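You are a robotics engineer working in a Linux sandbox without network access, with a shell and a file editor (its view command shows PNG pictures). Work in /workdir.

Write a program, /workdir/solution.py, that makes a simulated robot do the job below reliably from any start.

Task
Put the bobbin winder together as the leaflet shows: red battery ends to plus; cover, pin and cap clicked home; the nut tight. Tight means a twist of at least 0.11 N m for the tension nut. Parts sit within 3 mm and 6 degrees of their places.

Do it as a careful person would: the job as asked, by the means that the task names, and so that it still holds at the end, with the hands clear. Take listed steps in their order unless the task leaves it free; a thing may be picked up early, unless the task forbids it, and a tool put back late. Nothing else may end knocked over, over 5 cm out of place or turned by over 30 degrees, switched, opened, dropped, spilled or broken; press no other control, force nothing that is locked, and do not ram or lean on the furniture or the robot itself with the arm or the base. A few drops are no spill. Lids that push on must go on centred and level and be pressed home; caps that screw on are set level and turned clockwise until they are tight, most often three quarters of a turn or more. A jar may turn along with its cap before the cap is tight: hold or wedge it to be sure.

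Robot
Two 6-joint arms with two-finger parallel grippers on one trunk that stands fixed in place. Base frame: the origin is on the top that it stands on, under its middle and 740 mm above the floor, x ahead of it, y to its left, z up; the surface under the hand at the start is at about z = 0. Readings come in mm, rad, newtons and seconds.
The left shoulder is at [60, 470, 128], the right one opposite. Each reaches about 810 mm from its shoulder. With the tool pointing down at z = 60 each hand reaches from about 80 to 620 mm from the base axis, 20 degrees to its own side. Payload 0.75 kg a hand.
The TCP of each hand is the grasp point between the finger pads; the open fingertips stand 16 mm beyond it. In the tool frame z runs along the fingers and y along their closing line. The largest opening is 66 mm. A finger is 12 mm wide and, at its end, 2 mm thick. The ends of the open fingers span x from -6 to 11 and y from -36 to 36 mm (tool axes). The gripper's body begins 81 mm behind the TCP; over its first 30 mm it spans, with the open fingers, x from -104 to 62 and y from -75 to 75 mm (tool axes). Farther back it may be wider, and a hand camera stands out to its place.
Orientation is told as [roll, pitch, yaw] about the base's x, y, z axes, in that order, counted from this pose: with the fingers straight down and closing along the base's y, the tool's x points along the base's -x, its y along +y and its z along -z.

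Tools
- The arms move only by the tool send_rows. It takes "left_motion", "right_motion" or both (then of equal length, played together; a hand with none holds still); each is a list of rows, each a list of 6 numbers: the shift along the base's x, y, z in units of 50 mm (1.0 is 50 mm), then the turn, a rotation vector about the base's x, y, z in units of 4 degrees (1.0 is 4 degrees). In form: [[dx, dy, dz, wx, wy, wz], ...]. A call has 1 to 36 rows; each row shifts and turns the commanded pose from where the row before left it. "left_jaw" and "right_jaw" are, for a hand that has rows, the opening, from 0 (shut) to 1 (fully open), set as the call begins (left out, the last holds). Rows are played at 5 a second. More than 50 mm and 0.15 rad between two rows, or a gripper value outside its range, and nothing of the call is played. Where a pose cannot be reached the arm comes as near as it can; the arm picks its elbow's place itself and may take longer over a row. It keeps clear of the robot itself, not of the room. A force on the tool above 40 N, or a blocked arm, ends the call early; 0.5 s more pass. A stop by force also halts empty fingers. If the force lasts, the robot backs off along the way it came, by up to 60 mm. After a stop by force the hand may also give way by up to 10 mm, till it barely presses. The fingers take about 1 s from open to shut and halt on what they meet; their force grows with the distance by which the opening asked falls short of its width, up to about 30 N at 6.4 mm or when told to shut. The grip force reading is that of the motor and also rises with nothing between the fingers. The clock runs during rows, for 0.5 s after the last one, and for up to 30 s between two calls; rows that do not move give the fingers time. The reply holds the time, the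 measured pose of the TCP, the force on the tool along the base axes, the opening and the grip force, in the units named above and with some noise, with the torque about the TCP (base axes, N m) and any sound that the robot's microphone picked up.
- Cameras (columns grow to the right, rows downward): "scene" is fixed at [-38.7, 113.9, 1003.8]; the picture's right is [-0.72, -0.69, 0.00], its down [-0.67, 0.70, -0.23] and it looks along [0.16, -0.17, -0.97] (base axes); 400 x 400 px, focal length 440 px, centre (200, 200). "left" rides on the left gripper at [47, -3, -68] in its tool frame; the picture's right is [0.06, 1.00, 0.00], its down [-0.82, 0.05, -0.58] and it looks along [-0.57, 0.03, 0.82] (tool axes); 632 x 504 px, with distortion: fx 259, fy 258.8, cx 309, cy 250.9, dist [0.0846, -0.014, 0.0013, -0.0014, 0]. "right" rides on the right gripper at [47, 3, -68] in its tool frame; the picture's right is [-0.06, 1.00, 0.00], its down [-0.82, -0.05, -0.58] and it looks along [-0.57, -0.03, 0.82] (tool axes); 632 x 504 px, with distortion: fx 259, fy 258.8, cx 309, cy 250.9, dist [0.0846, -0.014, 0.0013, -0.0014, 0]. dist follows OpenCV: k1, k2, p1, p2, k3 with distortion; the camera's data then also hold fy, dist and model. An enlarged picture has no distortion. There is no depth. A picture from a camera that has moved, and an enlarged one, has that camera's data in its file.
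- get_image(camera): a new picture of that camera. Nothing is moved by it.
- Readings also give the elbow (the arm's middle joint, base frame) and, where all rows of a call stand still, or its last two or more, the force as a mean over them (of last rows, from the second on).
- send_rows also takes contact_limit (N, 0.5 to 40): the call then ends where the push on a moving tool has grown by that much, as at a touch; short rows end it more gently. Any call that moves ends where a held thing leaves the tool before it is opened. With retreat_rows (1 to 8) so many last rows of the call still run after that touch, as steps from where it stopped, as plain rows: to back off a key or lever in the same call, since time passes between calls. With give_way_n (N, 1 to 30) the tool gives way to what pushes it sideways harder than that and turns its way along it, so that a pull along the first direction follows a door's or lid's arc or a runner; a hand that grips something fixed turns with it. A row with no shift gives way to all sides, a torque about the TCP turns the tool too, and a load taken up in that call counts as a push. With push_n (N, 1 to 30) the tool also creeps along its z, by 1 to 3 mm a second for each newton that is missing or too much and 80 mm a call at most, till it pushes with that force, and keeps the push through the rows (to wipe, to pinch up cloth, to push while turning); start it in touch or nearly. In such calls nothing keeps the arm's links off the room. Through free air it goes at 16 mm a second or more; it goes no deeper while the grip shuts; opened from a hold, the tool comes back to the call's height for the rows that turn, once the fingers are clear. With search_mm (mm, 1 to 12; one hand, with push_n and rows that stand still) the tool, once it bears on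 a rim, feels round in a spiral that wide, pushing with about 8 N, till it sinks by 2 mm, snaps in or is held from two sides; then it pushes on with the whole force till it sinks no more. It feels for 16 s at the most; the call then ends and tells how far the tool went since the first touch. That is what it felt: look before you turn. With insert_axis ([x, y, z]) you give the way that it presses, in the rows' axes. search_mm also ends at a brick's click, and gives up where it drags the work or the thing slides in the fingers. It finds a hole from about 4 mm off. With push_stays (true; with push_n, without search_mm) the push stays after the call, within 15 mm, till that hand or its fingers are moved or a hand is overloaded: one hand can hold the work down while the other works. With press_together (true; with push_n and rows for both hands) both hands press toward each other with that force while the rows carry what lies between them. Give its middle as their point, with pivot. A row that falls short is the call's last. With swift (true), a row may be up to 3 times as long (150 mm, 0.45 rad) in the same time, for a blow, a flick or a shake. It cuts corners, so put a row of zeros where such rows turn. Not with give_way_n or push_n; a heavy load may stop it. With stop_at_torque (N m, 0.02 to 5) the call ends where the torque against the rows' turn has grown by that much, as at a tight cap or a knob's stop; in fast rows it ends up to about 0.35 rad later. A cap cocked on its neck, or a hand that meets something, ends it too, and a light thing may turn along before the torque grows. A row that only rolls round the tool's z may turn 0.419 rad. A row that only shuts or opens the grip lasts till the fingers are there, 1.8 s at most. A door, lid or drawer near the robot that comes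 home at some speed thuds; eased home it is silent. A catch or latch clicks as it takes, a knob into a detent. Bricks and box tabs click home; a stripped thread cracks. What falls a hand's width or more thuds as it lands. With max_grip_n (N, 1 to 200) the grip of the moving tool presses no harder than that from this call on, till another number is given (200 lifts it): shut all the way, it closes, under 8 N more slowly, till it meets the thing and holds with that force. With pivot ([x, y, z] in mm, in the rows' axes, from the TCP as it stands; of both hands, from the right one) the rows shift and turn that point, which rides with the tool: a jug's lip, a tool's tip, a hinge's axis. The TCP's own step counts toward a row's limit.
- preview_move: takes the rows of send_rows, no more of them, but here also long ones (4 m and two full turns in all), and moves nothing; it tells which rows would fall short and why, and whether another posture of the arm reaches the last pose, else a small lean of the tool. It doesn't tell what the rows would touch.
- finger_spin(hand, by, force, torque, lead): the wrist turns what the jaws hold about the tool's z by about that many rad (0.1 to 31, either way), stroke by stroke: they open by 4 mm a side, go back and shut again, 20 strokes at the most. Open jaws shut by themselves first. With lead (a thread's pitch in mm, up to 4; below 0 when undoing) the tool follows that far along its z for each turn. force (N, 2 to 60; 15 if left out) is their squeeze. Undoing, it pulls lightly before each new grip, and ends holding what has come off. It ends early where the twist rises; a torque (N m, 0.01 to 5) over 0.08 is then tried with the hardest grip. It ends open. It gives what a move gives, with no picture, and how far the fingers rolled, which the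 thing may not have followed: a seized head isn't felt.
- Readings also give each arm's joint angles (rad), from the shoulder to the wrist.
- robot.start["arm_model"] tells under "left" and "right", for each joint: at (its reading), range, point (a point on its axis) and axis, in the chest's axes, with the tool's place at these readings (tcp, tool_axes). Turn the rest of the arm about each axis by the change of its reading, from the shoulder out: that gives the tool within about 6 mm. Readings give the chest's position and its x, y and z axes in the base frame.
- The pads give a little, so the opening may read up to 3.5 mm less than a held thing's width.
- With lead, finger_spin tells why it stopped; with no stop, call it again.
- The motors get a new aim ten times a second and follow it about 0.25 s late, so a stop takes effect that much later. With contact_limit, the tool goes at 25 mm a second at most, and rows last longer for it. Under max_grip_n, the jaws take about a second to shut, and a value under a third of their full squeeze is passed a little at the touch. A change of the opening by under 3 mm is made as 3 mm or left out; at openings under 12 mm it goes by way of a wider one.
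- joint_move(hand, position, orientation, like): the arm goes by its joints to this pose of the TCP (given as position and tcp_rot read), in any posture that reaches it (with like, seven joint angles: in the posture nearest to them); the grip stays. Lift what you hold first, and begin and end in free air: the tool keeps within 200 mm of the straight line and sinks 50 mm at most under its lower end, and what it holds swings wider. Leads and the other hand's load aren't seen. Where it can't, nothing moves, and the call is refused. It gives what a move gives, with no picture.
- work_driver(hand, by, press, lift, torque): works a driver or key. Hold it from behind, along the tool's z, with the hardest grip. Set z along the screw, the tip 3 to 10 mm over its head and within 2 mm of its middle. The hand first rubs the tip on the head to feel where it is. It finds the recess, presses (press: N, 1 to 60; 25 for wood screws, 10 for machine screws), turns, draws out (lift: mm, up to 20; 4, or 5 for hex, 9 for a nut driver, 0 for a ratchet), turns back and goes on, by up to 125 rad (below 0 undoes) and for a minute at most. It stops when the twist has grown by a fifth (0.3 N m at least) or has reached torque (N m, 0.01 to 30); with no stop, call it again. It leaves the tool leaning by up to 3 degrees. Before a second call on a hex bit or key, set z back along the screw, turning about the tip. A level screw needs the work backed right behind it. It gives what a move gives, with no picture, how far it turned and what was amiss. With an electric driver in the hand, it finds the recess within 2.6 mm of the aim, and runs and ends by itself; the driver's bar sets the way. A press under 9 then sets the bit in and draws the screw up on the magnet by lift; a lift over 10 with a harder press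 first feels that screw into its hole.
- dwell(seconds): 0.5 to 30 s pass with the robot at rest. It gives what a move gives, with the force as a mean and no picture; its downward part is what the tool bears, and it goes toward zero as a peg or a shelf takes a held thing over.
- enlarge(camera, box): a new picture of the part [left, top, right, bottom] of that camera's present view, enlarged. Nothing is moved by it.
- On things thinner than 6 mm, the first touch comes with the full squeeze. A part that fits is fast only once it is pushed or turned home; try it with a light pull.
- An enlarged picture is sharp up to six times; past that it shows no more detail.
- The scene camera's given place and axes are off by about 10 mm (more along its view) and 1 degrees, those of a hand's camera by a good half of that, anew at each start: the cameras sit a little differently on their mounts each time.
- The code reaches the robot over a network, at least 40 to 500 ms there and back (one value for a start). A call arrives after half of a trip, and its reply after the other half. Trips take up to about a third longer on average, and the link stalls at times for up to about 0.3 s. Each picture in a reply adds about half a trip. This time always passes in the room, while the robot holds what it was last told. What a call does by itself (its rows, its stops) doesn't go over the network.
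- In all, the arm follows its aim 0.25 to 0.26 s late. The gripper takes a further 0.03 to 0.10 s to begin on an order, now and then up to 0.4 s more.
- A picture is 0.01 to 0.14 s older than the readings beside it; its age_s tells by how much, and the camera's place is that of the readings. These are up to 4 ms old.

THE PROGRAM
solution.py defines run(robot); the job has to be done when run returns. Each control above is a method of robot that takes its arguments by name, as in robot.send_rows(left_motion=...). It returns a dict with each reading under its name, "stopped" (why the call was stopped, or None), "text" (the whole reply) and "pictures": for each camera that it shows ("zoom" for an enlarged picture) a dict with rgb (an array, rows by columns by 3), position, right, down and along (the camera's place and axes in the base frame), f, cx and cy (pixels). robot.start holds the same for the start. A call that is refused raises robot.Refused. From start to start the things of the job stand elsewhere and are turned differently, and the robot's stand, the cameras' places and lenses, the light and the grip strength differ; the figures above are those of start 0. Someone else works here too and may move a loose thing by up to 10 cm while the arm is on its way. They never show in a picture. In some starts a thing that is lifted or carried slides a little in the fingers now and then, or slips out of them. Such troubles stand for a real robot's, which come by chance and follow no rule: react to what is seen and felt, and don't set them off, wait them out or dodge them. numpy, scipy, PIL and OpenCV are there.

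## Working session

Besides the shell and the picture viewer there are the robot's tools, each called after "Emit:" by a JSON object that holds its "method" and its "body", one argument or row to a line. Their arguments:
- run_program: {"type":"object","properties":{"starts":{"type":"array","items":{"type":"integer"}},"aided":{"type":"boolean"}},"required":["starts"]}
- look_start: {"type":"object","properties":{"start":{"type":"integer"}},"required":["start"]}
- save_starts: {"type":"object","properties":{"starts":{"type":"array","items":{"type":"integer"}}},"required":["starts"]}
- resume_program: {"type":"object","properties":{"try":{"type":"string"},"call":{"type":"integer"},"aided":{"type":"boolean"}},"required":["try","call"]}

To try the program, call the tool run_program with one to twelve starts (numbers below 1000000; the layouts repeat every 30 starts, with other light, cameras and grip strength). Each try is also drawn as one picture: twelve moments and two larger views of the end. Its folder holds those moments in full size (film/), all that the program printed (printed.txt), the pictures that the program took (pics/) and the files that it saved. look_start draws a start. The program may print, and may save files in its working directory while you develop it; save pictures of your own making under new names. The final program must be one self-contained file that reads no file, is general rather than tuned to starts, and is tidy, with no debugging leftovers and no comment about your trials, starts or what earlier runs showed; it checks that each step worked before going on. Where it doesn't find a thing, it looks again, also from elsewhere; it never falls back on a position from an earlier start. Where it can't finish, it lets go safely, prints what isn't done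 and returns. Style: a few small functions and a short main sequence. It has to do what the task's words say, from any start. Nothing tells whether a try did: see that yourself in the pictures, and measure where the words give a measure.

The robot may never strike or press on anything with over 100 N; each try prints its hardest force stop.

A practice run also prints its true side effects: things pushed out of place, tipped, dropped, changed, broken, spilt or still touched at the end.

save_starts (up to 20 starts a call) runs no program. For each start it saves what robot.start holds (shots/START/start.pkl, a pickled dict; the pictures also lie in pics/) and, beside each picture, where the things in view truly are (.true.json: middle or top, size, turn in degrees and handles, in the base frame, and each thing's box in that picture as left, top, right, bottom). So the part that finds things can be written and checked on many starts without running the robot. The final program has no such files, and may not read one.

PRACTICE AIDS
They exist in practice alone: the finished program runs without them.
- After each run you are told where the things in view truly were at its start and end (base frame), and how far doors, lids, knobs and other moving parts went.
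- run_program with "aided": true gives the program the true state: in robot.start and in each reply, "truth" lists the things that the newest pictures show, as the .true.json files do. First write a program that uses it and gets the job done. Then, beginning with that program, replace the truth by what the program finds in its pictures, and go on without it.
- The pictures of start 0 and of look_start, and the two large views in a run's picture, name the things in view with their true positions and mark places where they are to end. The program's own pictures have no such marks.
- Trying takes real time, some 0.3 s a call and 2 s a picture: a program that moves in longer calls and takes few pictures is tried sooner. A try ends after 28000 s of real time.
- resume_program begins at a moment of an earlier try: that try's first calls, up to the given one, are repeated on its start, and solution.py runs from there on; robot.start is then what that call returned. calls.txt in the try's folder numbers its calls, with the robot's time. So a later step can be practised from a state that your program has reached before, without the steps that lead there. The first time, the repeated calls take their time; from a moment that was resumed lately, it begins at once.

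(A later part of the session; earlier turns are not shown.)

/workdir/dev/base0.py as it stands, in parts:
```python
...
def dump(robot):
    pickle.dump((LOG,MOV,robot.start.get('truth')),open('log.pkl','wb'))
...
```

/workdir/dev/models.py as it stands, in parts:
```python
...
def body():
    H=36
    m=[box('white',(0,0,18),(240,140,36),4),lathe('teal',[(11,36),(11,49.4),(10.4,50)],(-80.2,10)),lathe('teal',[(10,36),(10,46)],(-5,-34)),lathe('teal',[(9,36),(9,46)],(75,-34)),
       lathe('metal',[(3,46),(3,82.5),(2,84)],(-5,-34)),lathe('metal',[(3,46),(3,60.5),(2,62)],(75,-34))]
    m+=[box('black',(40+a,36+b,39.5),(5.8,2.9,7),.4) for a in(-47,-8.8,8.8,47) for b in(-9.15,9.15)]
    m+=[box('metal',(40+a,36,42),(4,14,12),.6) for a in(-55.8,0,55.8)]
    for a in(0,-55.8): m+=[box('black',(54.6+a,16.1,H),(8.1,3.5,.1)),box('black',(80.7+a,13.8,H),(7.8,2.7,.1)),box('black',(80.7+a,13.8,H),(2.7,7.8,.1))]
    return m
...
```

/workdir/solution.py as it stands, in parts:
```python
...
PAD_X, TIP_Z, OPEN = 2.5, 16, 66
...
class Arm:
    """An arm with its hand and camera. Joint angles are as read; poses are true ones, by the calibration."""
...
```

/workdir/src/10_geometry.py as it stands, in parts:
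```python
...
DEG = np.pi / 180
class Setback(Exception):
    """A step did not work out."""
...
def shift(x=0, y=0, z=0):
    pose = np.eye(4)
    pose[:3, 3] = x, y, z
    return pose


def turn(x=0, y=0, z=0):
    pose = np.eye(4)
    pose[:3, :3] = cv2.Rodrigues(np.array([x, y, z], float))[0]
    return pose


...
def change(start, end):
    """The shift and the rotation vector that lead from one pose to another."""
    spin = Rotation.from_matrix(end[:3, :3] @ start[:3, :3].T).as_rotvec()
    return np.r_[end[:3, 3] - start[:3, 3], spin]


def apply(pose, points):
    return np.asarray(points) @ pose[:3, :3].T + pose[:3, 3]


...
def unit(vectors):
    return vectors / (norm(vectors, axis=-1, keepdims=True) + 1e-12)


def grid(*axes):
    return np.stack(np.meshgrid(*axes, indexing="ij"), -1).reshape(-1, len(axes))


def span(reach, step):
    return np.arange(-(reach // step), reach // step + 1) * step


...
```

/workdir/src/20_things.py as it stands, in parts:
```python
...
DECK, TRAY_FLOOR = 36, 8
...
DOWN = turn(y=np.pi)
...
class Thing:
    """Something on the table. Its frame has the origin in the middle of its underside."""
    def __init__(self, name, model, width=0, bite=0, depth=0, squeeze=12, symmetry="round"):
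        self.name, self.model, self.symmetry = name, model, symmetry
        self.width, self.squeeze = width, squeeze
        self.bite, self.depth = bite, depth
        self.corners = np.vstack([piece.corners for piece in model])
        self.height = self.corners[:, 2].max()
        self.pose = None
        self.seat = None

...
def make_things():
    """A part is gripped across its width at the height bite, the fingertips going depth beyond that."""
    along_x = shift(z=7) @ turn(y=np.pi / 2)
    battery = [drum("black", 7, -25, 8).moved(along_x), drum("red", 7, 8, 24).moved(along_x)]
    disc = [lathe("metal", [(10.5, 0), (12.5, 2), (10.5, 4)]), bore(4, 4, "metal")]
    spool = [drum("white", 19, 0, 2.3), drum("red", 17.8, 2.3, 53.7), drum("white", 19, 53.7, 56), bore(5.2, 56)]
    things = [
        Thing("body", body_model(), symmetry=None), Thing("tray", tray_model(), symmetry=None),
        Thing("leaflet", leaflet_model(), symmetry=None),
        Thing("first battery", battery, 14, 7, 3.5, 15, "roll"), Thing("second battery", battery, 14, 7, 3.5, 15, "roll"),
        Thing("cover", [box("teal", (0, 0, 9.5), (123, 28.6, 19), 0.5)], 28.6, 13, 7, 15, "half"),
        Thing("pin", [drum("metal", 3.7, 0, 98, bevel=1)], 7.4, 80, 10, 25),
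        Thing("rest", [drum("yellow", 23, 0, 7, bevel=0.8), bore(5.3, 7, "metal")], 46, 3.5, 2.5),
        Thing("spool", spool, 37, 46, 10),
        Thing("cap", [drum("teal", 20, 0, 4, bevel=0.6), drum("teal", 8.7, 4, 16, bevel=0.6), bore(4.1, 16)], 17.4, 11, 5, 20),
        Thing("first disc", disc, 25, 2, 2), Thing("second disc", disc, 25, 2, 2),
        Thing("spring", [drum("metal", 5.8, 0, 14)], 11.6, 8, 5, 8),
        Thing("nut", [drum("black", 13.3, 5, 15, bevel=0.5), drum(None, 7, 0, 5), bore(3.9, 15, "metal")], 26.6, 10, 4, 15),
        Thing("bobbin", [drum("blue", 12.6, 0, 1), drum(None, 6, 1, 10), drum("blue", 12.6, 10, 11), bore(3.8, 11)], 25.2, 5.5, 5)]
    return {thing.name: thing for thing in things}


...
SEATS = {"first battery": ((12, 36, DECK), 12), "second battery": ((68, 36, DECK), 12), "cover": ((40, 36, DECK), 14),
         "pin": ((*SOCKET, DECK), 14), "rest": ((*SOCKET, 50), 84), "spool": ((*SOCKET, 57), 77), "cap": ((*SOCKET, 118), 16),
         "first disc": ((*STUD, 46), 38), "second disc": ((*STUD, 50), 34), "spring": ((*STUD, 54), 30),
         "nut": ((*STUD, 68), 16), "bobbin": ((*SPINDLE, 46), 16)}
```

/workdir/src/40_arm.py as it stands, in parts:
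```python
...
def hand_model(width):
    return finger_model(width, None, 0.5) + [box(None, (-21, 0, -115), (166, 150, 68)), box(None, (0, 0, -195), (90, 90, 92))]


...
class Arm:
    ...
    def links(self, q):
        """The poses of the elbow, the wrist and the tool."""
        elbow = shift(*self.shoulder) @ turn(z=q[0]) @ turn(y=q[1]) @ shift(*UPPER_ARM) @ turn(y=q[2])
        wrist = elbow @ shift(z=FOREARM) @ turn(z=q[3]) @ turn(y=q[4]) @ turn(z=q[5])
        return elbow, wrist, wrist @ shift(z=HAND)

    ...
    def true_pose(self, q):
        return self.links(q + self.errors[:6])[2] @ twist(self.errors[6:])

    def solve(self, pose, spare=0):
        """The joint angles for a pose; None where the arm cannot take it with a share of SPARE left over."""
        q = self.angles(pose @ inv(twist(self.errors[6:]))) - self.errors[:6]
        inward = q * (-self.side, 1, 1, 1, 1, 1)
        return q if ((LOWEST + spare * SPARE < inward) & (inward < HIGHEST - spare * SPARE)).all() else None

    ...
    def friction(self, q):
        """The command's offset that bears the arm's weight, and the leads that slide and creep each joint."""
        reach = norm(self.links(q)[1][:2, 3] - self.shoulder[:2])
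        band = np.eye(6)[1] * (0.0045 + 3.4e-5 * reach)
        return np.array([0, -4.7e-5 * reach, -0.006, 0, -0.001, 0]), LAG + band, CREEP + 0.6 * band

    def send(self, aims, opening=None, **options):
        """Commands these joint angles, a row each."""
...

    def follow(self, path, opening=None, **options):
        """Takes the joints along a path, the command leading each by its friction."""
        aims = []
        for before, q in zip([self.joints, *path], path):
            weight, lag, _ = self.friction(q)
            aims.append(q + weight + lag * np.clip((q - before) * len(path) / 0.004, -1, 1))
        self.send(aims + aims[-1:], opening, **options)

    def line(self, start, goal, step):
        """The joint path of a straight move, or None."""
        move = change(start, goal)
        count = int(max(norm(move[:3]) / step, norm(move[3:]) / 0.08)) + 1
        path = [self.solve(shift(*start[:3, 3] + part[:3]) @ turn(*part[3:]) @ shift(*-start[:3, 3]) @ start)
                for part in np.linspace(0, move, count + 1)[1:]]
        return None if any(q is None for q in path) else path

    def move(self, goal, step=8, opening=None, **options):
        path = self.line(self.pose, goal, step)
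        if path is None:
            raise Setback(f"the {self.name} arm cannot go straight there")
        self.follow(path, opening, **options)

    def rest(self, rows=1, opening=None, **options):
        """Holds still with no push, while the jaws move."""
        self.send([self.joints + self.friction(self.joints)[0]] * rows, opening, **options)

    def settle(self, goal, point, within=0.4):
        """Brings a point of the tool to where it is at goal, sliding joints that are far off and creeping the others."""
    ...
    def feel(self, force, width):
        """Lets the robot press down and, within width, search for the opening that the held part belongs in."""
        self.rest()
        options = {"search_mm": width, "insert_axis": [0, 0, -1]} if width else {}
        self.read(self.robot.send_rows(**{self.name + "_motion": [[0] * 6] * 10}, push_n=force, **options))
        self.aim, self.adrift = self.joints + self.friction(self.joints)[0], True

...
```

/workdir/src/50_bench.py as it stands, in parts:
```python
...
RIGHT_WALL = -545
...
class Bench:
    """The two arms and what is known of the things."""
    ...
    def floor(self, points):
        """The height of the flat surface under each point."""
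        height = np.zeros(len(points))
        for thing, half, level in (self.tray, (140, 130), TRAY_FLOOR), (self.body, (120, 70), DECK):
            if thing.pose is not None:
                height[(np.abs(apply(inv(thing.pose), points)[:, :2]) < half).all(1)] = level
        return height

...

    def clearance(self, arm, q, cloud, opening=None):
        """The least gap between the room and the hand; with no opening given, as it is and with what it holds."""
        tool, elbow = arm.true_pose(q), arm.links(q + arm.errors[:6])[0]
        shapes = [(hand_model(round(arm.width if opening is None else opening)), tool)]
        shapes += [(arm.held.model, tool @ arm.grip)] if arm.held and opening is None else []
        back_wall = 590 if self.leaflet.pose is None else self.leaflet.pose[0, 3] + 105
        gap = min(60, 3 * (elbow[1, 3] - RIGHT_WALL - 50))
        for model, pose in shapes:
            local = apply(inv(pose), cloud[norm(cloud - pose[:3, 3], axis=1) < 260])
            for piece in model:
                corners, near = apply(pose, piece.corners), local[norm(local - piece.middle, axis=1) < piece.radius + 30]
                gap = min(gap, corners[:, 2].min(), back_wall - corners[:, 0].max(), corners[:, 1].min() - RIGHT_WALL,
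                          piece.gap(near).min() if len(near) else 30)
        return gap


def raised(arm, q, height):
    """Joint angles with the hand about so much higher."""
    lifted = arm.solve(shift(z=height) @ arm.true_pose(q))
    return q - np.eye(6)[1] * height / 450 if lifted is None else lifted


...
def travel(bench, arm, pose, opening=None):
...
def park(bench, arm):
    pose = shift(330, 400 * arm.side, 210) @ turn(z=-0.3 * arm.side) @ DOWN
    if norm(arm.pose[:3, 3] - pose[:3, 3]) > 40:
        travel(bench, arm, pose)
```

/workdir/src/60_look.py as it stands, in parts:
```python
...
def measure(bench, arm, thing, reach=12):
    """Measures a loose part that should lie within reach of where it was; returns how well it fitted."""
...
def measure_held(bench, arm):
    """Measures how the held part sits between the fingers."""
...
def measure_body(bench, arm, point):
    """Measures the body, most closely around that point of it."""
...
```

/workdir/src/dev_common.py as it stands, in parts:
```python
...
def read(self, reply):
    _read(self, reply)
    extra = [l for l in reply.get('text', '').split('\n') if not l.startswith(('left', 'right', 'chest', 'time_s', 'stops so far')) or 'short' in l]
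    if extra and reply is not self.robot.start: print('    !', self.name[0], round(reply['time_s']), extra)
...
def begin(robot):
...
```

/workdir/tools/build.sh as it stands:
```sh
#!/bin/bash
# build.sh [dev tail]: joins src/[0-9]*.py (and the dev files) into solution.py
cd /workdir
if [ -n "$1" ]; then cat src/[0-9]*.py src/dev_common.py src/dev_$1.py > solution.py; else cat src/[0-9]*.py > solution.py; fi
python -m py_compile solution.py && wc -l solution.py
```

```bash
cd /workdir; python - <<'E'
s=open('src/50_bench.py').read()
old=s[s.index('    def clearance('):s.index('def raised(')]
new='''    def clearance(self, arm, q, cloud, opening=None):
        """The least gap between the room and the hand with what it holds; given an opening, for the bare hand at work."""
        tool, elbow = arm.true_pose(q), arm.links(q + arm.errors[:6])[0]
        shapes = [(hand_model(round(opening or arm.width)), tool)]
        shapes += [(arm.held.model, tool @ arm.grip)] if arm.held and not opening else []
        back_wall = 590 if self.leaflet.pose is None else self.leaflet.pose[0, 3] + 105
        gap = min(30, 3 * (elbow[1, 3] - RIGHT_WALL - 50))
        for model, pose in shapes:
            local = apply(inv(pose), cloud[norm(cloud - pose[:3, 3], axis=1) < 260])
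            for piece in model:
                corners, near = apply(pose, piece.corners), local[norm(local - piece.middle, axis=1) < piece.radius + 30]
                above_table = corners[piece.corners[:, 2] < (0 if opening else np.inf), 2].min()
                gap = min(gap, above_table, back_wall - corners[:, 0].max(), corners[:, 1].min() - RIGHT_WALL,
                          piece.gap(near).min() if len(near) else 30)
        return gap


'''
s=s.replace(old,new)
open('src/50_bench.py','w').write(s)
E
cat > src/70_plan.py <<'E'


# ---------------------------------------------------------------- choosing grips

def likenesses(thing, pose):
    """The poses in which the thing looks the same as at pose."""
    if thing.symmetry == "roll":
        return [pose @ shift(z=7) @ turn(x=a) @ shift(z=-7) for a in span(30 * DEG, 5 * DEG)]
    return [pose @ turn(z=a * DEG) for a in range(0, 360, 15 if thing.symmetry == "round" else 180)]


def holds(thing):
    """The ways to grip a thing, as poses of the tool in its frame, each with its drawback; the best come first."""
    found = []
    for pitch, along, flip in itertools.product(
            (0, 10, -10, 20, -20, 30, -30, 45, -45, 60, -60), thing.offsets, (0, np.pi)[:1 + (thing.symmetry == "roll")]):
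        depth = (thing.depth - 5 * abs(np.sin(pitch * DEG))) / np.cos(pitch * DEG)
        if pitch == 0 or depth > 1:
            hold = shift(along, 0, thing.bite) @ turn(z=flip) @ turn(y=-pitch * DEG) @ DOWN @ shift(-PAD_X, 0, depth - TIP_Z)
            found.append((abs(pitch) / 12 + abs(along) / 20, hold))
    return sorted(found, key=lambda pair: pair[0])


def strain(bench, arm, pose, cloud, opening, rise):
    """How awkward it is to come down to pose from rise above it; infinite where it cannot be done."""
    q, above = arm.solve(pose, 1), arm.solve(shift(z=rise) @ pose, 1)
    if q is None or above is None:
        return np.inf
    tips = apply(pose, grid((-2.6, 7.6), (-opening / 2, opening / 2), [TIP_Z]))
    if (tips[:, 2] < bench.floor(tips) - 1).any():
        return np.inf
    cloud = cloud[(cloud[:, 2] > tips[:, 2].min() + 0.2) | (norm(cloud[:, :2] - tips[0, :2], axis=1) > 90)]
    gap = bench.clearance(arm, q, cloud, opening)
    if gap < 1.5 or min(bench.clearance(arm, joints, cloud, opening) for joints in (above, (q + above) / 2)) < 1.5:
        return np.inf
    return 12 / gap + 3 * np.arccos(min(1, -pose[2, 2])) + 0.05 * q[5] ** 2 + 2 * max(0, 1.1 - q[2])


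def best_likeness(bench, arm, thing, hold, poses, rise):
    """The least strain of a hold on the thing at any of these poses, and the pose that has it."""
    cloud = bench.cloud(thing)
    strains = [strain(bench, arm, pose @ hold, cloud, thing.width + thing.room, rise) for pose in poses]
    return min(strains), poses[int(np.argmin(strains))]


def plan_grip(bench, arm, thing, places, rise):
    """The best hold for taking the thing and setting it down at one of places: its cost, the tool's pose and the hold."""
    best = np.inf, None, None
    for drawback, hold in holds(thing):
        if drawback < best[0] - 1:
            taking, pose = best_likeness(bench, arm, thing, hold, likenesses(thing, thing.pose), thing.height + 15)
            if drawback + taking < best[0]:
                cost = drawback + taking + best_likeness(bench, arm, thing, hold, places, rise)[0]
                best = min(best, (cost, pose, hold), key=lambda plan: plan[0])
    return best


def relay_spots(bench, thing):
    """Free level places that both arms reach, the best first."""
    spots = grid(np.arange(170, 440, 10.0), span(90, 10), [0])
    spots[:, 2] = bench.floor(spots)
    cloud, radius, costs = bench.cloud(thing), norm(thing.corners[:, :2], axis=1).max(), []
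    for spot in spots:
        rim = spot + (radius + 5) * unit(grid((-1, 0, 1), (-1, 0, 1), [0]))
        higher = cloud[cloud[:, 2] > spot[2] + 0.5] - spot
        free = (norm(higher[:, :2], axis=1) - 0.4 * np.minimum(higher[:, 2], 150)).min() - radius
        reaches = [(spot - arm.shoulder)[:2] * (1, -arm.side) for arm in (bench.left, bench.right)]
        awkward = sum(max(0, norm(way) - 520) / 30 + max(0, np.arctan2(way[1], way[0]) / DEG - 70) / 3 for way in reaches)
        level = (bench.floor(rim) == spot[2]).all() and spot[2] < DECK
        costs.append(40 / min(free, 40) + awkward if level and free > 2 else np.inf)
    return [shift(*spots[k]) for k in np.argsort(costs) if costs[k] < np.inf]
E
cat > src/80_handle.py <<'E'


# ---------------------------------------------------------------- taking and setting down

def check_grip(arm):
    if not -4.5 < arm.width - arm.held.width < 2.5:
        thing, arm.held = arm.held, None
        thing.pose = None
        raise Setback(f"the {thing.name} is not in the hand")


def take(bench, arm, thing, likeness, hold):
    """Picks the thing up by the given hold on one of its likenesses."""
    hold_on_thing, opening = inv(thing.pose) @ likeness @ hold, thing.width + thing.room
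    above = shift(z=thing.height - thing.bite + thing.depth + 14)
    travel(bench, arm, above @ thing.pose @ hold_on_thing, min(OPEN, opening + 16))
    if measure(bench, arm, thing) < 0.4:
        thing.pose = None
        raise Setback(f"the {thing.name} is not where it was")
    goal = thing.pose @ hold_on_thing
    arm.move(shift(z=-6) @ above @ goal, opening=opening)
    arm.settle(shift(z=-6) @ above @ goal, (0, 0, TIP_Z), 0.7)
    arm.lower(goal, (0, 0, TIP_Z))
    arm.rest(8, 0, max_grip_n=thing.squeeze)
    arm.held, arm.grip = thing, inv(hold) @ shift(*(inv(thing.pose @ hold_on_thing @ inv(hold)) @ thing.pose)[:3, 3] * 0)
    arm.grip = shift(0, 0, 0) @ arm.grip
    miss = change(arm.pose, goal)[:3] @ arm.pose[:3, :3]
    arm.grip = shift(miss[0], 0, miss[2]) @ inv(hold)
    check_grip(arm)
    arm.move(shift(z=thing.lift + 20) @ arm.pose, 4)
    check_grip(arm)


def let_go(arm, rise):
    thing = arm.held
    thing.pose = arm.pose @ arm.grip
    arm.rest(5, thing.width + thing.room)
    arm.held = None
    arm.move(shift(z=rise) @ arm.pose, 5)


def fit_part(bench, arm, part):
    """Brings the held part to its seat and lowers it there."""
    point, lead = SEATS[part.name]
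    seats = likenesses(part, bench.body.pose @ shift(*point))
    cost, seat = best_likeness(bench, arm, part, inv(arm.grip), seats, lead + 15)
    if cost == np.inf:
        raise Setback(f"the {part.name} cannot be fitted as it is held")
    seat = inv(bench.body.pose) @ seat
    travel(bench, arm, shift(z=lead + 15) @ bench.body.pose @ seat @ inv(arm.grip))
    check_grip(arm)
    measure_held(bench, arm)
    measure_body(bench, arm, point)
    goal, tip = bench.body.pose @ seat @ inv(arm.grip), arm.grip[:3, 3]
    arm.move(shift(z=lead + 10) @ goal)
    arm.settle(shift(z=lead + 10) @ goal, tip)
    arm.lower(shift(z=-4) @ goal, tip, lead + 4)
    height = change(goal, arm.pose)[2]
    print("   height", height)
    if height > 3:
        arm.feel(10, 4)
        print("   height after search", change(goal, arm.pose)[:3])
    if part.name in ("cover", "pin", "cap") or "battery" in part.name:
        arm.rest(2, 0, max_grip_n=30)
        arm.lower(shift(z=-25) @ arm.pose, tip, 99, 25, 1.5)
        print("   height after press", change(goal, arm.pose)[:3])
    if part.name == "nut":
        arm.read(arm.robot.finger_spin(hand=arm.name, by=30, force=15, torque=0.14, lead=1))
        arm.aim, arm.adrift = arm.joints + arm.friction(arm.joints)[0], True
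    part.seat = inv(bench.body.pose) @ arm.pose @ arm.grip
    let_go(arm, lead + 25)


def set_down(bench, arm, places):
    thing = arm.held
    cost, place = best_likeness(bench, arm, thing, inv(arm.grip), places, 30)
    if cost == np.inf:
        raise Setback(f"no place to set the {thing.name} down")
    travel(bench, arm, shift(z=25) @ place @ inv(arm.grip))
    check_grip(arm)
    measure_held(bench, arm)
    arm.lower(shift(z=-5) @ place @ inv(arm.grip), arm.grip[:3, 3], force=5, step=1.5)
    let_go(arm, thing.height + 20)
    thing.pose[2, 3] = place[2, 3]


def relay(bench, thing):
    """The right arm moves the thing to where the left one reaches it."""
    park(bench, bench.left)
    for spot in relay_spots(bench, thing)[:1]:
        places = [spot @ turn(z=a * DEG) for a in range(0, 360, 15)]
        cost, likeness, hold = plan_grip(bench, bench.right, thing, places, 30)
        print("   relay", spot[:3, 3], cost)
        take(bench, bench.right, thing, likeness, hold)
        set_down(bench, bench.right, places)
        park(bench, bench.right)


def relay_pin(bench):
    pin, spool, arm = bench.things["pin"], bench.things["spool"], bench.right
    relay(bench, spool)
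    places = likenesses(pin, shift(*spool.pose[:3, 3]))
    cost, likeness, hold = plan_grip(bench, arm, pin, places, 75)
    take(bench, arm, pin, likeness, hold)
    cost, place = best_likeness(bench, arm, pin, inv(arm.grip), places, 75)
    place = inv(spool.pose) @ place
    travel(bench, arm, shift(z=70) @ spool.pose @ place @ inv(arm.grip))
    measure_held(bench, arm)
    measure(bench, arm, spool)
    goal, tip = spool.pose @ place @ inv(arm.grip), arm.grip[:3, 3]
    arm.move(shift(z=66) @ goal)
    arm.settle(shift(z=66) @ goal, tip)
    arm.lower(shift(z=-4) @ goal, tip, 60)
    print("   height", change(goal, arm.pose)[:3])
    let_go(arm, 50)
    park(bench, arm)


def install(bench, part):
    arm = bench.left
    point, lead = SEATS[part.name]
    seats = likenesses(part, bench.body.pose @ shift(*point))
    cost, likeness, hold = plan_grip(bench, arm, part, seats, lead + 15)
    print(part.name, "direct", cost)
    if cost > 8:
        relay_pin(bench) if part.name == "pin" else relay(bench, part)
        cost, likeness, hold = plan_grip(bench, arm, part, seats, lead + 15)
        print("   then", cost)
    take(bench, arm, part, likeness, hold)
    fit_part(bench, arm, part)
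E
python - <<'E'
s=open('/workdir/src/20_things.py').read()
s=s.replace('''        self.bite, self.depth = bite, depth
''','''        self.bite, self.depth = bite, depth
        self.room, self.lift = 9, 20
        self.offsets = {"roll": (0, 21, -21), "half": (0, 25, -25, 50, -50)}.get(symmetry, (0,))
''')
s=s.replace('Thing("first disc", disc, 25, 2, 2), Thing("second disc", disc, 25, 2, 2)','Thing("first disc", disc, 25, 2, 2.5), Thing("second disc", disc, 25, 2, 2.5)')
open('/workdir/src/20_things.py','w').write(s)
s=open('/workdir/src/80_handle.py').read()
s=s.replace('''    arm.held, arm.grip = thing, inv(hold) @ shift(*(inv(thing.pose @ hold_on_thing @ inv(hold)) @ thing.pose)[:3, 3] * 0)
    arm.grip = shift(0, 0, 0) @ arm.grip
''','''    arm.held = thing
''')
s=s.replace("arm.move(shift(z=thing.lift + 20) @ arm.pose, 4)","arm.move(shift(z=70 if thing.name == 'pin' else 30) @ arm.pose, 4)")
open('/workdir/src/80_handle.py','w').write(s)
s=open('/workdir/src/dev_common.py').read()
s+='''
_lower = Arm.lower
def lower(self, goal, point, *a, **k):
    log = []; mv = self.move
    def m(*b, **c): mv(*b, **c); log.append(np.r_[change(goal @ shift(*point), self.pose @ shift(*point))[:3], self.load])
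    self.move = m
    try: r = _lower(self, goal, point, *a, **k)
    finally:
        del self.move
        print('    lower', self.name[0], ' '.join(f'({l[0]:.1f},{l[1]:.1f},{l[2]:.1f}|{l[3]:.0f})' for l in log))
    return r
Arm.lower = lower
_cg = check_grip
def check_grip(arm): print('    width', arm.width, arm.held.width); _cg(arm)
'''
open('/workdir/src/dev_common.py','w').write(s)
E
cat > src/dev_t2.py <<'E'
def run(robot):
    t0 = time.time(); bench = begin(robot)
    for name in SEATS:
        install(bench, bench.things[name]); print('  real', round(time.time() - t0), 'sim', bench.left.reply['time_s'])
    park(bench, bench.left)
E
tools/build.sh t2
```

```text
1075 solution.py
```

Emit:
{"method": "run_program", "body": {
  "starts": [17],
  "aided": true
}}

```text
start 17: the program crashed; ended at 590 s after 334 calls; force stops 0; side effects: none; picture: runs/020_start17/film.png
truly, at the start (base frame, mm): bobbin winder body middle [267.0, 165.0, 42.0], turned -125.0 degrees; battery middle [240.0, -54.0, 15.0], turned 132.0 degrees; battery middle [185.0, -54.0, 15.0], turned 132.0 degrees; spool rest middle [366.0, -107.0, 19.0], turned -89.0 degrees; piecing thread spool middle [556.0, -239.0, 28.0], turned -170.0 degrees; tension disc middle [300.0, -43.0, 18.0], turned -89.0 degrees; tension disc middle [301.0, -93.0, 18.0], turned -89.0 degrees; large bobbin middle [302.0, -243.0, 20.0], turned -89.0 degrees; battery cover middle [212.0, -194.0, 18.0], turned -89.0 degrees; spool pin middle [367.0, -242.0, 57.0], turned -89.0 degrees; spool cap middle [411.0, -331.0, 8.0], turned 53.0 degrees; tension nut middle [259.0, -149.0, 16.0], turned -168.0 degrees; grey parts tray middle [276.0, -143.0, 13.0], turned -89.0 degrees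; bobbin winder leaflet middle [582.0, 24.0, 133.0], turned -91.0 degrees
truly, at the end (base frame, mm): bobbin winder body middle [195.0, 164.0, 42.0], turned -127.0 degrees; spool rest middle [366.0, -107.0, 19.0], turned -89.0 degrees; piecing thread spool middle [268.0, 48.0, 28.0], turned 135.0 degrees; tension disc middle [300.0, -43.0, 18.0], turned -89.0 degrees; tension disc middle [301.0, -93.0, 18.0], turned -89.0 degrees; large bobbin middle [302.0, -243.0, 20.0], turned -89.0 degrees; battery cover middle [200.0, 111.0, 46.0], turned -127.0 degrees; spool pin middle [269.0, 44.0, 60.0], turned 97.0 degrees; spool cap middle [411.0, -331.0, 8.0], turned 53.0 degrees; tension nut middle [259.0, -149.0, 16.0], turned -168.0 degrees; grey parts tray middle [276.0, -143.0, 13.0], turned -89.0 degrees; bobbin winder leaflet middle [582.0, 24.0, 133.0], turned -91.0 degrees
76681095965
  [028] measure r spool q=0.79 at [ 563.3 -231.3    0.3] tilt 0.3 d=[ 0.4 -0.5  0.3 -0.3 -0.1  0. ] 1.9s
    lower r (-0.1,-1.0,24.0|0) (-1.2,0.7,22.0|1) (1.6,1.2,21.6|2) (-2.5,-0.9,15.1|1) (-2.2,-0.7,13.3|-0) (-1.2,-0.9,10.6|0) (1.1,-0.2,9.0|0) (1.6,0.4,6.7|0) (0.9,0.2,5.8|0) (0.3,-0.0,3.4|0) (-1.2,-0.7,0.5|1) (1.7,0.6,-0.4|1)
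    width 37.1 37
    width 37.1 37
    width 37.1 37
  [029] measure_held r spool q=0.77 at [269.4  52.2  29.8] tilt 0.5 d=[ 0.5 -0.  -0.1 -0.1 -0.2 -0.1] 2.6s
    lower r (-0.7,-0.6,32.3|-1) (-0.5,-1.1,28.7|-1) (-0.9,-0.7,28.3|-1) (0.4,1.3,27.7|-1) (0.8,0.3,26.7|-1) (-0.1,0.6,26.3|-0) (-0.2,0.7,23.3|2) (-0.9,1.0,22.8|-1) (-0.7,-0.3,19.9|2) (0.1,0.2,21.6|-1) (0.0,0.8,18.5|1) (0.7,0.1,18.0|1) (0.4,0.9,16.1|1) (0.1,-1.6,13.1|1) (0.2,-0.5,13.1|-0) (0.5,-0.9,8.1|-1) (0.6,-0.2,9.3|-2) (0.7,0.7,7.9|2) (0.6,-0.6,7.0|-1) (-0.2,2.1,7.1|0) (-0.6,1.3,6.1|3) (-0.5,1.3,6.1|5)
  [030] measure r pin q=0.86 at [ 373.3 -238.3   10.2] tilt 0.9 d=[ 1.5 -2.3  2.2 -0.8 -0.3  0. ] 1.4s
    lower r (-0.1,0.3,32.8|1) (-0.3,0.6,31.2|2) (0.0,0.2,27.4|2) (-0.1,0.0,26.3|3) (0.4,0.4,23.0|3) (0.1,0.2,22.2|2) (0.6,-0.5,18.3|2) (-0.6,0.5,16.1|2) (-0.2,0.4,14.9|2) (-0.2,0.6,11.1|2) (-0.4,0.6,9.4|3) (-0.0,-0.1,6.7|-0) (0.1,-0.8,3.8|0) (0.1,-1.2,1.9|2) (0.8,-0.1,-0.3|3)
    width 6.1 7.4
    width 6.1 7.4
  [031] measure_held r pin q=0.89 at [270.5  52.8  66.6] tilt 0.7 d=[ 0.9 -0.2  0.4 -0.2 -0.7 -0. ] 2.0s
  [032] measure r spool q=0.77 at [269.7  52.    1.2] tilt 0.6 d=[-0.1  0.3  1.2  0.1 -0.1 -0. ] 1.8s
    lower r (-1.1,0.3,63.0|2) (-0.5,0.9,61.8|2) (-0.7,0.7,60.9|3) (-0.4,0.9,60.9|9)
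   height [-0.61  0.52 56.94]
   then 0.8270147466635046
  [033] measure l pin q=0.21 at [268.5  54.9  58.1] tilt 0.5 d=[-0.  -0.3  0.  -0.5  0.   0. ] 1.4s
Traceback (most recent call last):
  File "solution.py", line 1074, in run
    install(bench, bench.things[name]); print('  real', round(time.time() - t0), 'sim', bench.left.reply['time_s'])
    ~~~~~~~^^^^^^^^^^^^^^^^^^^^^^^^^^^
  File "solution.py", line 991, in install
    take(bench, arm, part, likeness, hold)
    ~~~~^^^^^^^^^^^^^^^^^^^^^^^^^^^^^^^^^^
  File "solution.py", line 882, in take
    raise Setback(f"the {thing.name} is not where it was")
<run_path>.Setback: the pin is not where it was
```

```bash
cd /workdir; sed -n '21,60p' runs/020_start17/printed.txt | cut -c1-900 | head -44
```

```text
[195.66 168.67] -126.55872296186945 [ 281.55 -138.53] -88.83198311878726
first battery direct 2.100316041562226
  [017] measure l first battery q=0.90 at [243.6 -48.1   9. ] tilt 1.5 d=[-0.1 -0.2  1.   0.3  1.5 -0.1] 1.7s
    lower l (0.0,-0.1,15.5|2) (-0.5,0.7,13.7|0) (-0.3,-0.4,10.4|-1) (-0.1,-1.0,8.0|1) (0.4,0.0,5.9|-1) (0.1,0.6,2.8|-0) (-0.3,0.3,1.9|-1) (-0.1,-0.2,2.0|-1)
    width 13.4 14
    width 13.4 14
    width 13.4 14
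  [018] measure_held l first battery q=0.85 at [215.5 135.4  63.4] tilt 0.3 d=[ 0.6  0.1  0.2 -0.1  0.2  0.1] 1.7s
  [019] measure_body l  q=0.85 at [195.3 168.7   0.1] tilt 0.3 d=[ 0.1 -0.3  0.1  0.3 -0.1 -0. ] 4.1s
    lower l (0.8,-1.4,25.0|3) (0.3,-0.6,22.9|2) (-0.3,0.5,18.9|3) (-0.3,-0.1,16.4|2) (-0.2,-0.5,15.5|2) (0.1,-0.7,11.9|2) (-0.0,-0.7,10.0|1) (-0.2,-0.4,7.2|4) (-0.4,-0.3,5.6|3) (0.0,-1.0,4.4|6) (0.3,-1.5,4.2|12)
   height 0.17258541527940707
    lower l (0.2,-0.8,25.1|2) (0.1,-0.8,24.7|9) (-0.1,-0.9,24.6|14) (-0.1,-1.0,24.6|18) (-0.2,-1.1,24.4|20) (-0.7,-1.2,24.0|20) (-0.4,-1.5,23.2|21) (-0.5,-1.3,22.5|21) (-0.5,-1.2,21.7|20) (-0.5,-1.7,21.2|21) (-0.7,-1.8,20.2|23) (-0.8,-2.0,18.8|22) (-0.8,-2.3,17.2|27) (-0.8,-2.3,17.1|33)
   height after press [-0.72 -2.52 -7.43]
  real 268 sim 191.7
second battery direct 3.883474160515456
  [020] measure l second battery q=0.82 at [188.5 -49.6   9.3] tilt 1.2 d=[-0.8 -0.2  1.3  0.   1.2  0.1] 1.3s
    lower l (0.5,-0.7,16.6|-0) (0.4,0.4,12.1|2) (0.1,1.2,8.8|-0) (0.1,1.0,6.7|0) (0.3,-1.4,7.0|1) (-0.0,-0.9,5.2|2) (0.1,-0.3,2.6|2) (-0.5,0.8,-1.2|5)
    width 13.4 14
    width 13.4 14
    width 13.4 14
  [021] measure_held l second battery q=0.90 at [182.5  92.6  63.7] tilt 0.1 d=[ 0.1  0.   0.8 -0.1  0.3  0.1] 2.2s
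  [022] measure_body l  q=0.84 at [195.3 168.5  -0. ] tilt 0.4 d=[ 0.2  0.1 -0.1  0.1  0.  -0. ] 3.5s
    lower l (0.3,-0.6,24.5|2) (0.2,-0.3,21.3|2) (0.3,-0.9,21.0|2) (-0.2,0.3,16.4|1) (-0.5,1.0,13.1|2) (0.2,-0.4,13.1|2) (0.0,0.5,9.2|2) (0.1,-0.0,8.7|2) (0.1,0.2,6.2|5) (0.2,-0.5,5.0|7) (0.5,-1.0,4.9|12)
   height 0.9307096692436048
    lower l (0.2,0.2,25.0|3) (0.1,-0.1,24.8|14) (0.0,-0.1,24.8|15) (0.0,-0.1,24.7|19) (-0.0,-0.1,24.6|21) (-0.1,-0.2,24.2|20) (-0.2,-0.3,23.6|20) (-0.3,-0.6,22.8|21) (-0.5,-0.8,22.3|26) (-0.5,-0.8,22.3|30)
   height after press [ 0.05 -1.47 -1.65]
  real 378 sim 263.3
cover direct 8.78741577834582
   relay [350.  90.   0.] 4.579404713314569
  [023] measure r cover q=0.94 at [ 219.2 -190.     9.8] tilt 0.6 d=[ 0.3 -0.5  1.3 -0.3 -0.5 -0. ] 1.7s
    lower r (0.6,0.2,17.6|2) (0.5,0.3,16.0|2) (0.3,0.2,14.5|2) (-0.1,0.3,12.1|3) (-0.3,0.2,9.4|3) (-0.6,0.1,6.9|3) (-0.7,0.7,5.4|3) (0.1,0.1,2.8|3) (0.3,-0.8,0.6|3)
    width 28.2 28.6
    width 28.2 28.6
    width 28.2 28.6
  [024] measure_held r cover q=0.75 at [350.   89.1  21.1] tilt 0.5 d=[-0.  -0.  -0.1 -0.1 -0.2  0. ] 2.2s
    lower r (-1.4,0.3,21.1|-1) (0.2,0.6,21.9|-1) (-0.3,-0.3,20.0|-0) (0.1,0.2,18.6|1) (-0.1,-0.7,15.8|1) (-0.4,-1.6,16.0|0) (-0.0,-0.8,11.3|-1) (0.4,1.1,15.1|0) (0.2,-0.1,11.2|-0) (-0.2,1.3,13.1|1) (-0.4,0.7,10.2|2) (-1.1,-0.3,6.6|0) (-0.6,0.1,5.3|-2) (-0.0,0.3,5.3|3) (0.3,0.7,5.3|1) (0.8,1.0,5.4|10)
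   then 2.0393732683038466
  [025] measure l cover q=0.90 at [350.6  93.2  -0.1] tilt 0.7 d=[ 0.   0.3 -0.1 -0.1 -0.3  0. ] 2.0s
    lower l (0.1,-0.6,19.0|1) (0.4,-0.7,17.6|1) (-0.4,0.0,14.0|2) (0.8,0.2,13.1|2) (-0.7,0.4,8.2|3) (0.0,0.6,6.4|1) (0.8,-0.1,5.3|2) (0.3,0.2,1.3|2) (0.4,0.1,1.2|0)
    width 28.2 28.6
```

View /workdir/runs/020_start17/film.png

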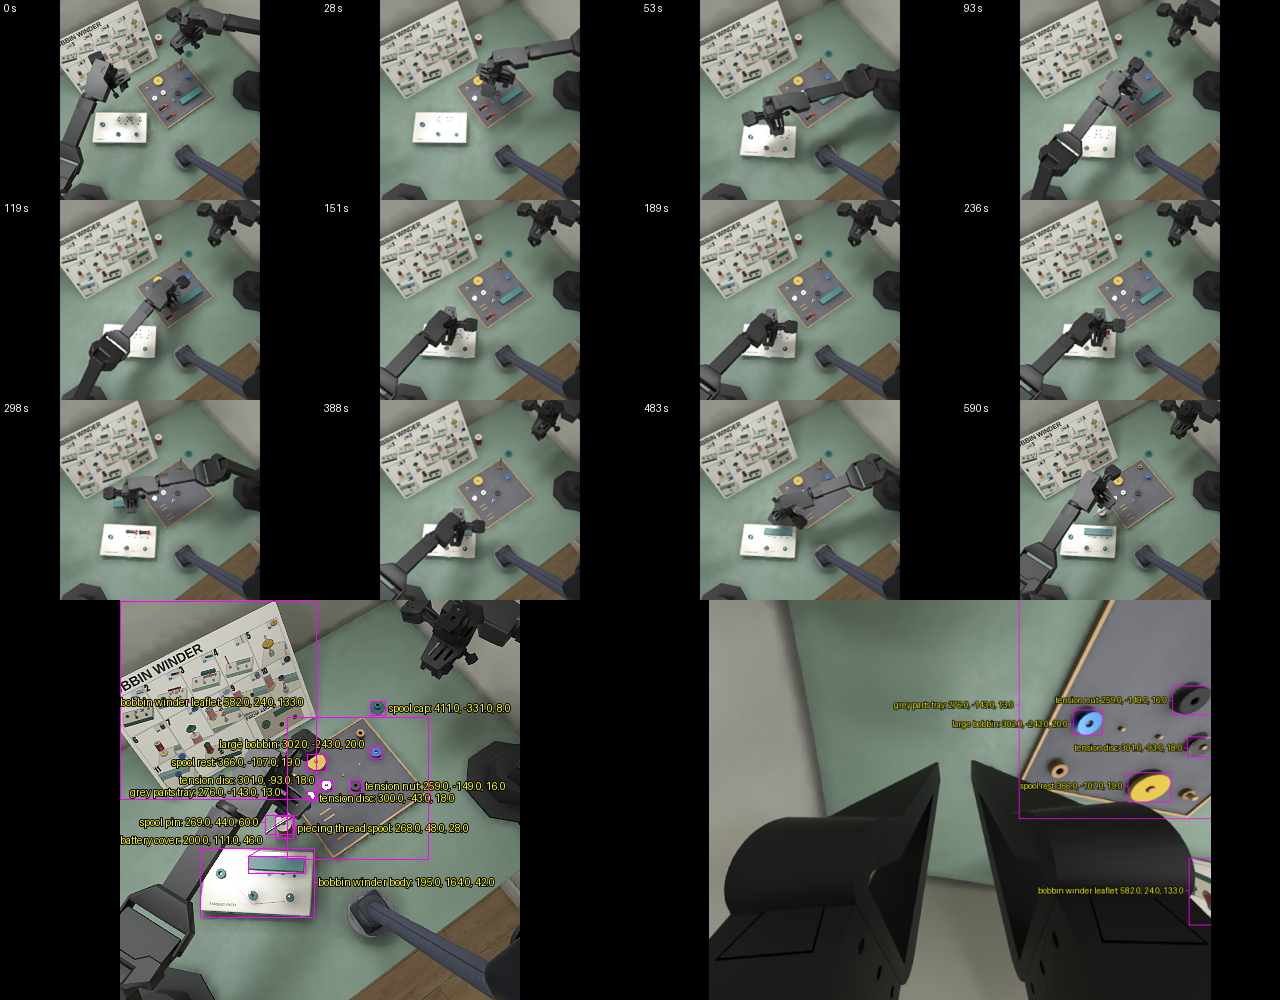

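```bash
cd /workdir; sed -n '65,75p' runs/020_start17/printed.txt | cut -c1-700; cat tools/mont.py | head -20; python tools/mont.py view/m.png 2 1 runs/020_start17/f031.jpg runs/020_start17/f032.jpg; tail -5 runs/020_start17/calls.txt | cut -c1-200; ls runs/020_start17 | head -50 | tr '\n' ' '
```

```text
    lower l (1.0,-1.3,26.7|3) (0.3,0.4,24.4|0) (-0.8,-0.3,22.0|2) (-0.2,-0.1,19.2|3) (-0.1,-0.6,17.8|3) (-0.2,-0.3,14.1|2) (-0.1,-0.3,12.0|3) (-0.1,-0.1,11.1|2) (-0.1,-0.2,7.7|3) (-0.2,-0.2,5.4|6) (-0.2,-0.6,5.1|11)
   height 1.1398839722335197
    ! l 389 ['heard: snap']
    lower l (-0.0,-0.8,24.9|6) (-0.1,-0.8,24.8|11) (-0.0,-0.8,24.7|14) (-0.0,-0.9,24.6|15) (-0.4,-0.0,23.4|18) (-0.4,-0.0,23.4|23) (-0.3,-0.1,23.4|26) (-0.3,-0.1,23.4|28) (-0.4,-0.2,23.2|30) (-0.3,-0.2,23.2|35)
   height after press [-0.46 -0.6  -0.49]
  real 558 sim 400.4
pin direct inf
   relay [270.  50.   0.] 4.323076681095965
  [028] measure r spool q=0.79 at [ 563.3 -231.3    0.3] tilt 0.3 d=[ 0.4 -0.5  0.3 -0.3 -0.1  0. ] 1.9s
    lower r (-0.1,-1.0,24.0|0) (-1.2,0.7,22.0|1) (1.6,1.2,21.6|2) (-2.5,-0.9,15.1|1) (-2.2,-0.7,13.3|-0) (-1.2,-0.9,10.6|0) (1.1,-0.2,9.0|0) (1.6,0.4,6.7|0) (0.9,0.2,5.8|0) (0.3,-0.0,3.4|0) (-1.2,-0.7,0.5|1) (1.7,0.6,-0.4|1)
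    width 37.1 37
import sys,cv2,numpy as np
def mont(ims,cols,size=None):
    if size: ims=[cv2.resize(i,size,interpolation=cv2.INTER_AREA if i.shape[1]>size[0] else cv2.INTER_CUBIC) for i in ims]
    h=max(i.shape[0] for i in ims);w=max(i.shape[1] for i in ims)
    rows=(len(ims)+cols-1)//cols
    o=np.zeros((rows*h,cols*w,3),np.uint8)
    for k,i in enumerate(ims):
        o[k//cols*h:k//cols*h+i.shape[0],k%cols*w:k%cols*w+i.shape[1]]=i
    return o
if __name__=='__main__':
    out=sys.argv[1];cols=int(sys.argv[2]);sc=float(sys.argv[3])
    ims=[cv2.imread(f) for f in sys.argv[4:]]
    ims=[cv2.resize(i,None,fx=sc,fy=sc,interpolation=cv2.INTER_AREA if sc<1 else cv2.INTER_CUBIC) for i in ims]
    cv2.imwrite(out,mont(ims,cols))
330 576.3 s send_rows
331 579.5 s send_rows
332 584.6 s send_rows
333 589.1 s send_rows
334 589.5 s enlarge
calls.txt f001.jpg f002.jpg f003.jpg f004.jpg f005.jpg f006.jpg f007.jpg f008.jpg f009.jpg f010.jpg f011.jpg f012.jpg f013.jpg f014.jpg f015.jpg f016.jpg f017.jpg f018.jpg f019.jpg f020.jpg f021.jpg f022.jpg f023.jpg f024.jpg f025.jpg f026.jpg f027.jpg f028.jpg f029.jpg f030.jpg f031.jpg f032.jpg f033.jpg film film.png pics printed.txt solution.py 
```

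View /workdir/view/m.png

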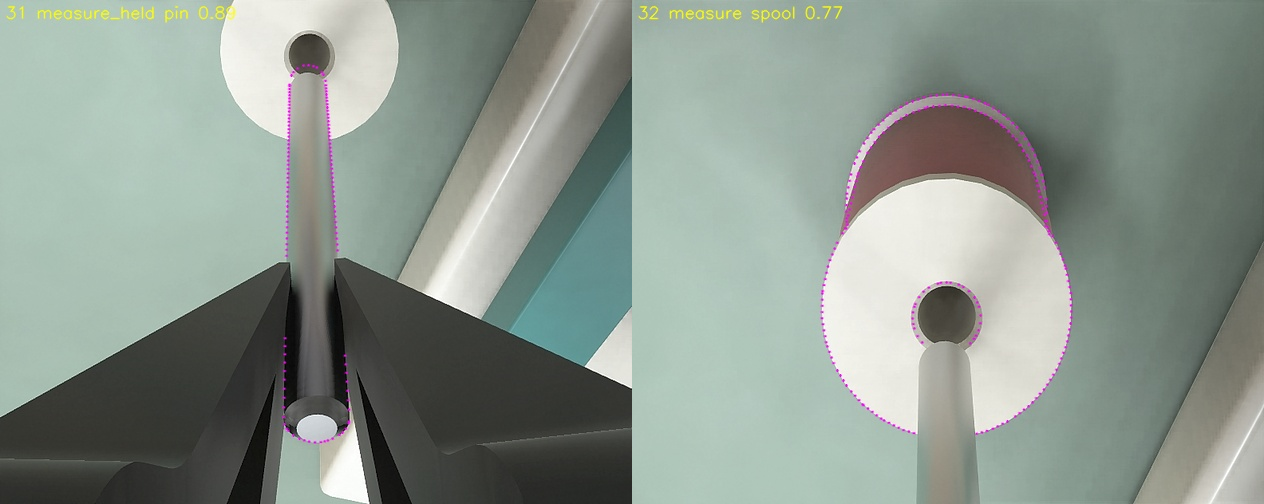

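```bash
cd /workdir; python - <<'E'
s=open('src/40_arm.py').read()
old=s[s.index('    def follow('):s.index('    def line(')]
new='''    def leading(self, path):
        """The commands that take the joints along a path, leading each by its friction."""
        aims = []
        for before, q in zip([self.joints, *path], path):
            weight, lag, _ = self.friction(q)
            aims.append(q + weight + lag * np.clip((q - before) * len(path) / 0.004, -1, 1))
        return aims

    def follow(self, path, opening=None, **options):
        aims = self.leading(path)
        self.send(aims + aims[-1:], opening, **options)

'''
s=s.replace(old,new)
open('src/40_arm.py','w').write(s)
s=open('src/dev_common.py').read()
s+='''
import collections
SPENT = collections.Counter(); COUNT = collections.Counter()
class Timed:
    def __init__(self, robot): self._r = robot; self.t0 = time.time()
    def __getattr__(self, n):
        f = getattr(self._r, n)
        if n in ('start', 'Refused'): return f
        def g(**k):
            t = time.time()
            try: return f(**k)
            finally: SPENT[n] += time.time() - t; COUNT[n] += 1
        return g
    def report(self): print('  real', round(time.time() - self.t0), 'cpu', round(time.process_time()), {k: (COUNT[k], round(v)) for k, v in SPENT.items()})
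'''
open('src/dev_common.py','w').write(s)
E
cat > src/dev_t3.py <<'E'
def run(robot):
    robot = Timed(robot); bench = Bench(robot); arm = bench.left; park(bench, bench.right); D = []
    for r, head, yaw in (270, -50, -1), (340, -65, .5), (420, -55, -2), (500, -60, -1):
        P = shift(60, 470, 190) @ turn(z=head * DEG) @ shift(r) @ turn(z=yaw - head * DEG) @ DOWN
        travel(bench, arm, shift(z=40) @ P)
        for step in 1, 2.5, 1, 2.5:
            arm.move(shift(z=40) @ P); arm.move(shift(z=24) @ P); t = arm.reply['time_s']; arm.settle(shift(z=24) @ P, (0, 0, 16)); t = arm.reply['time_s'] - t
            R = turn(z=head * DEG)[:3, :3]; err = lambda q: change(arm.true_pose(q) @ shift(z=16), arm.pose @ shift(z=16))[:3] @ R
            out = [err(arm.solve(shift(z=24) @ P))]
            path = arm.line(shift(z=24) @ P, shift(z=-10) @ P, step); aims = arm.leading(path); n = len(path) // 3
            for a in range(3):
                arm.send(aims[a * n:a * n + n]); out.append(err(path[a * n + n - 1])); D.append((r, step, path[a * n + n - 1], path[-1] - path[0], aims[a * n + n - 1], arm.joints, arm.load))
            print(r, step, round(t), *out, ((arm.joints - path[3 * n - 1]) * 1000).round(1), arm.load)
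    pickle.dump(D, open('data.pkl', 'wb')); robot.report(); print(arm.reply['time_s'])
E
tools/build.sh t3
```

```text
1102 solution.py
```

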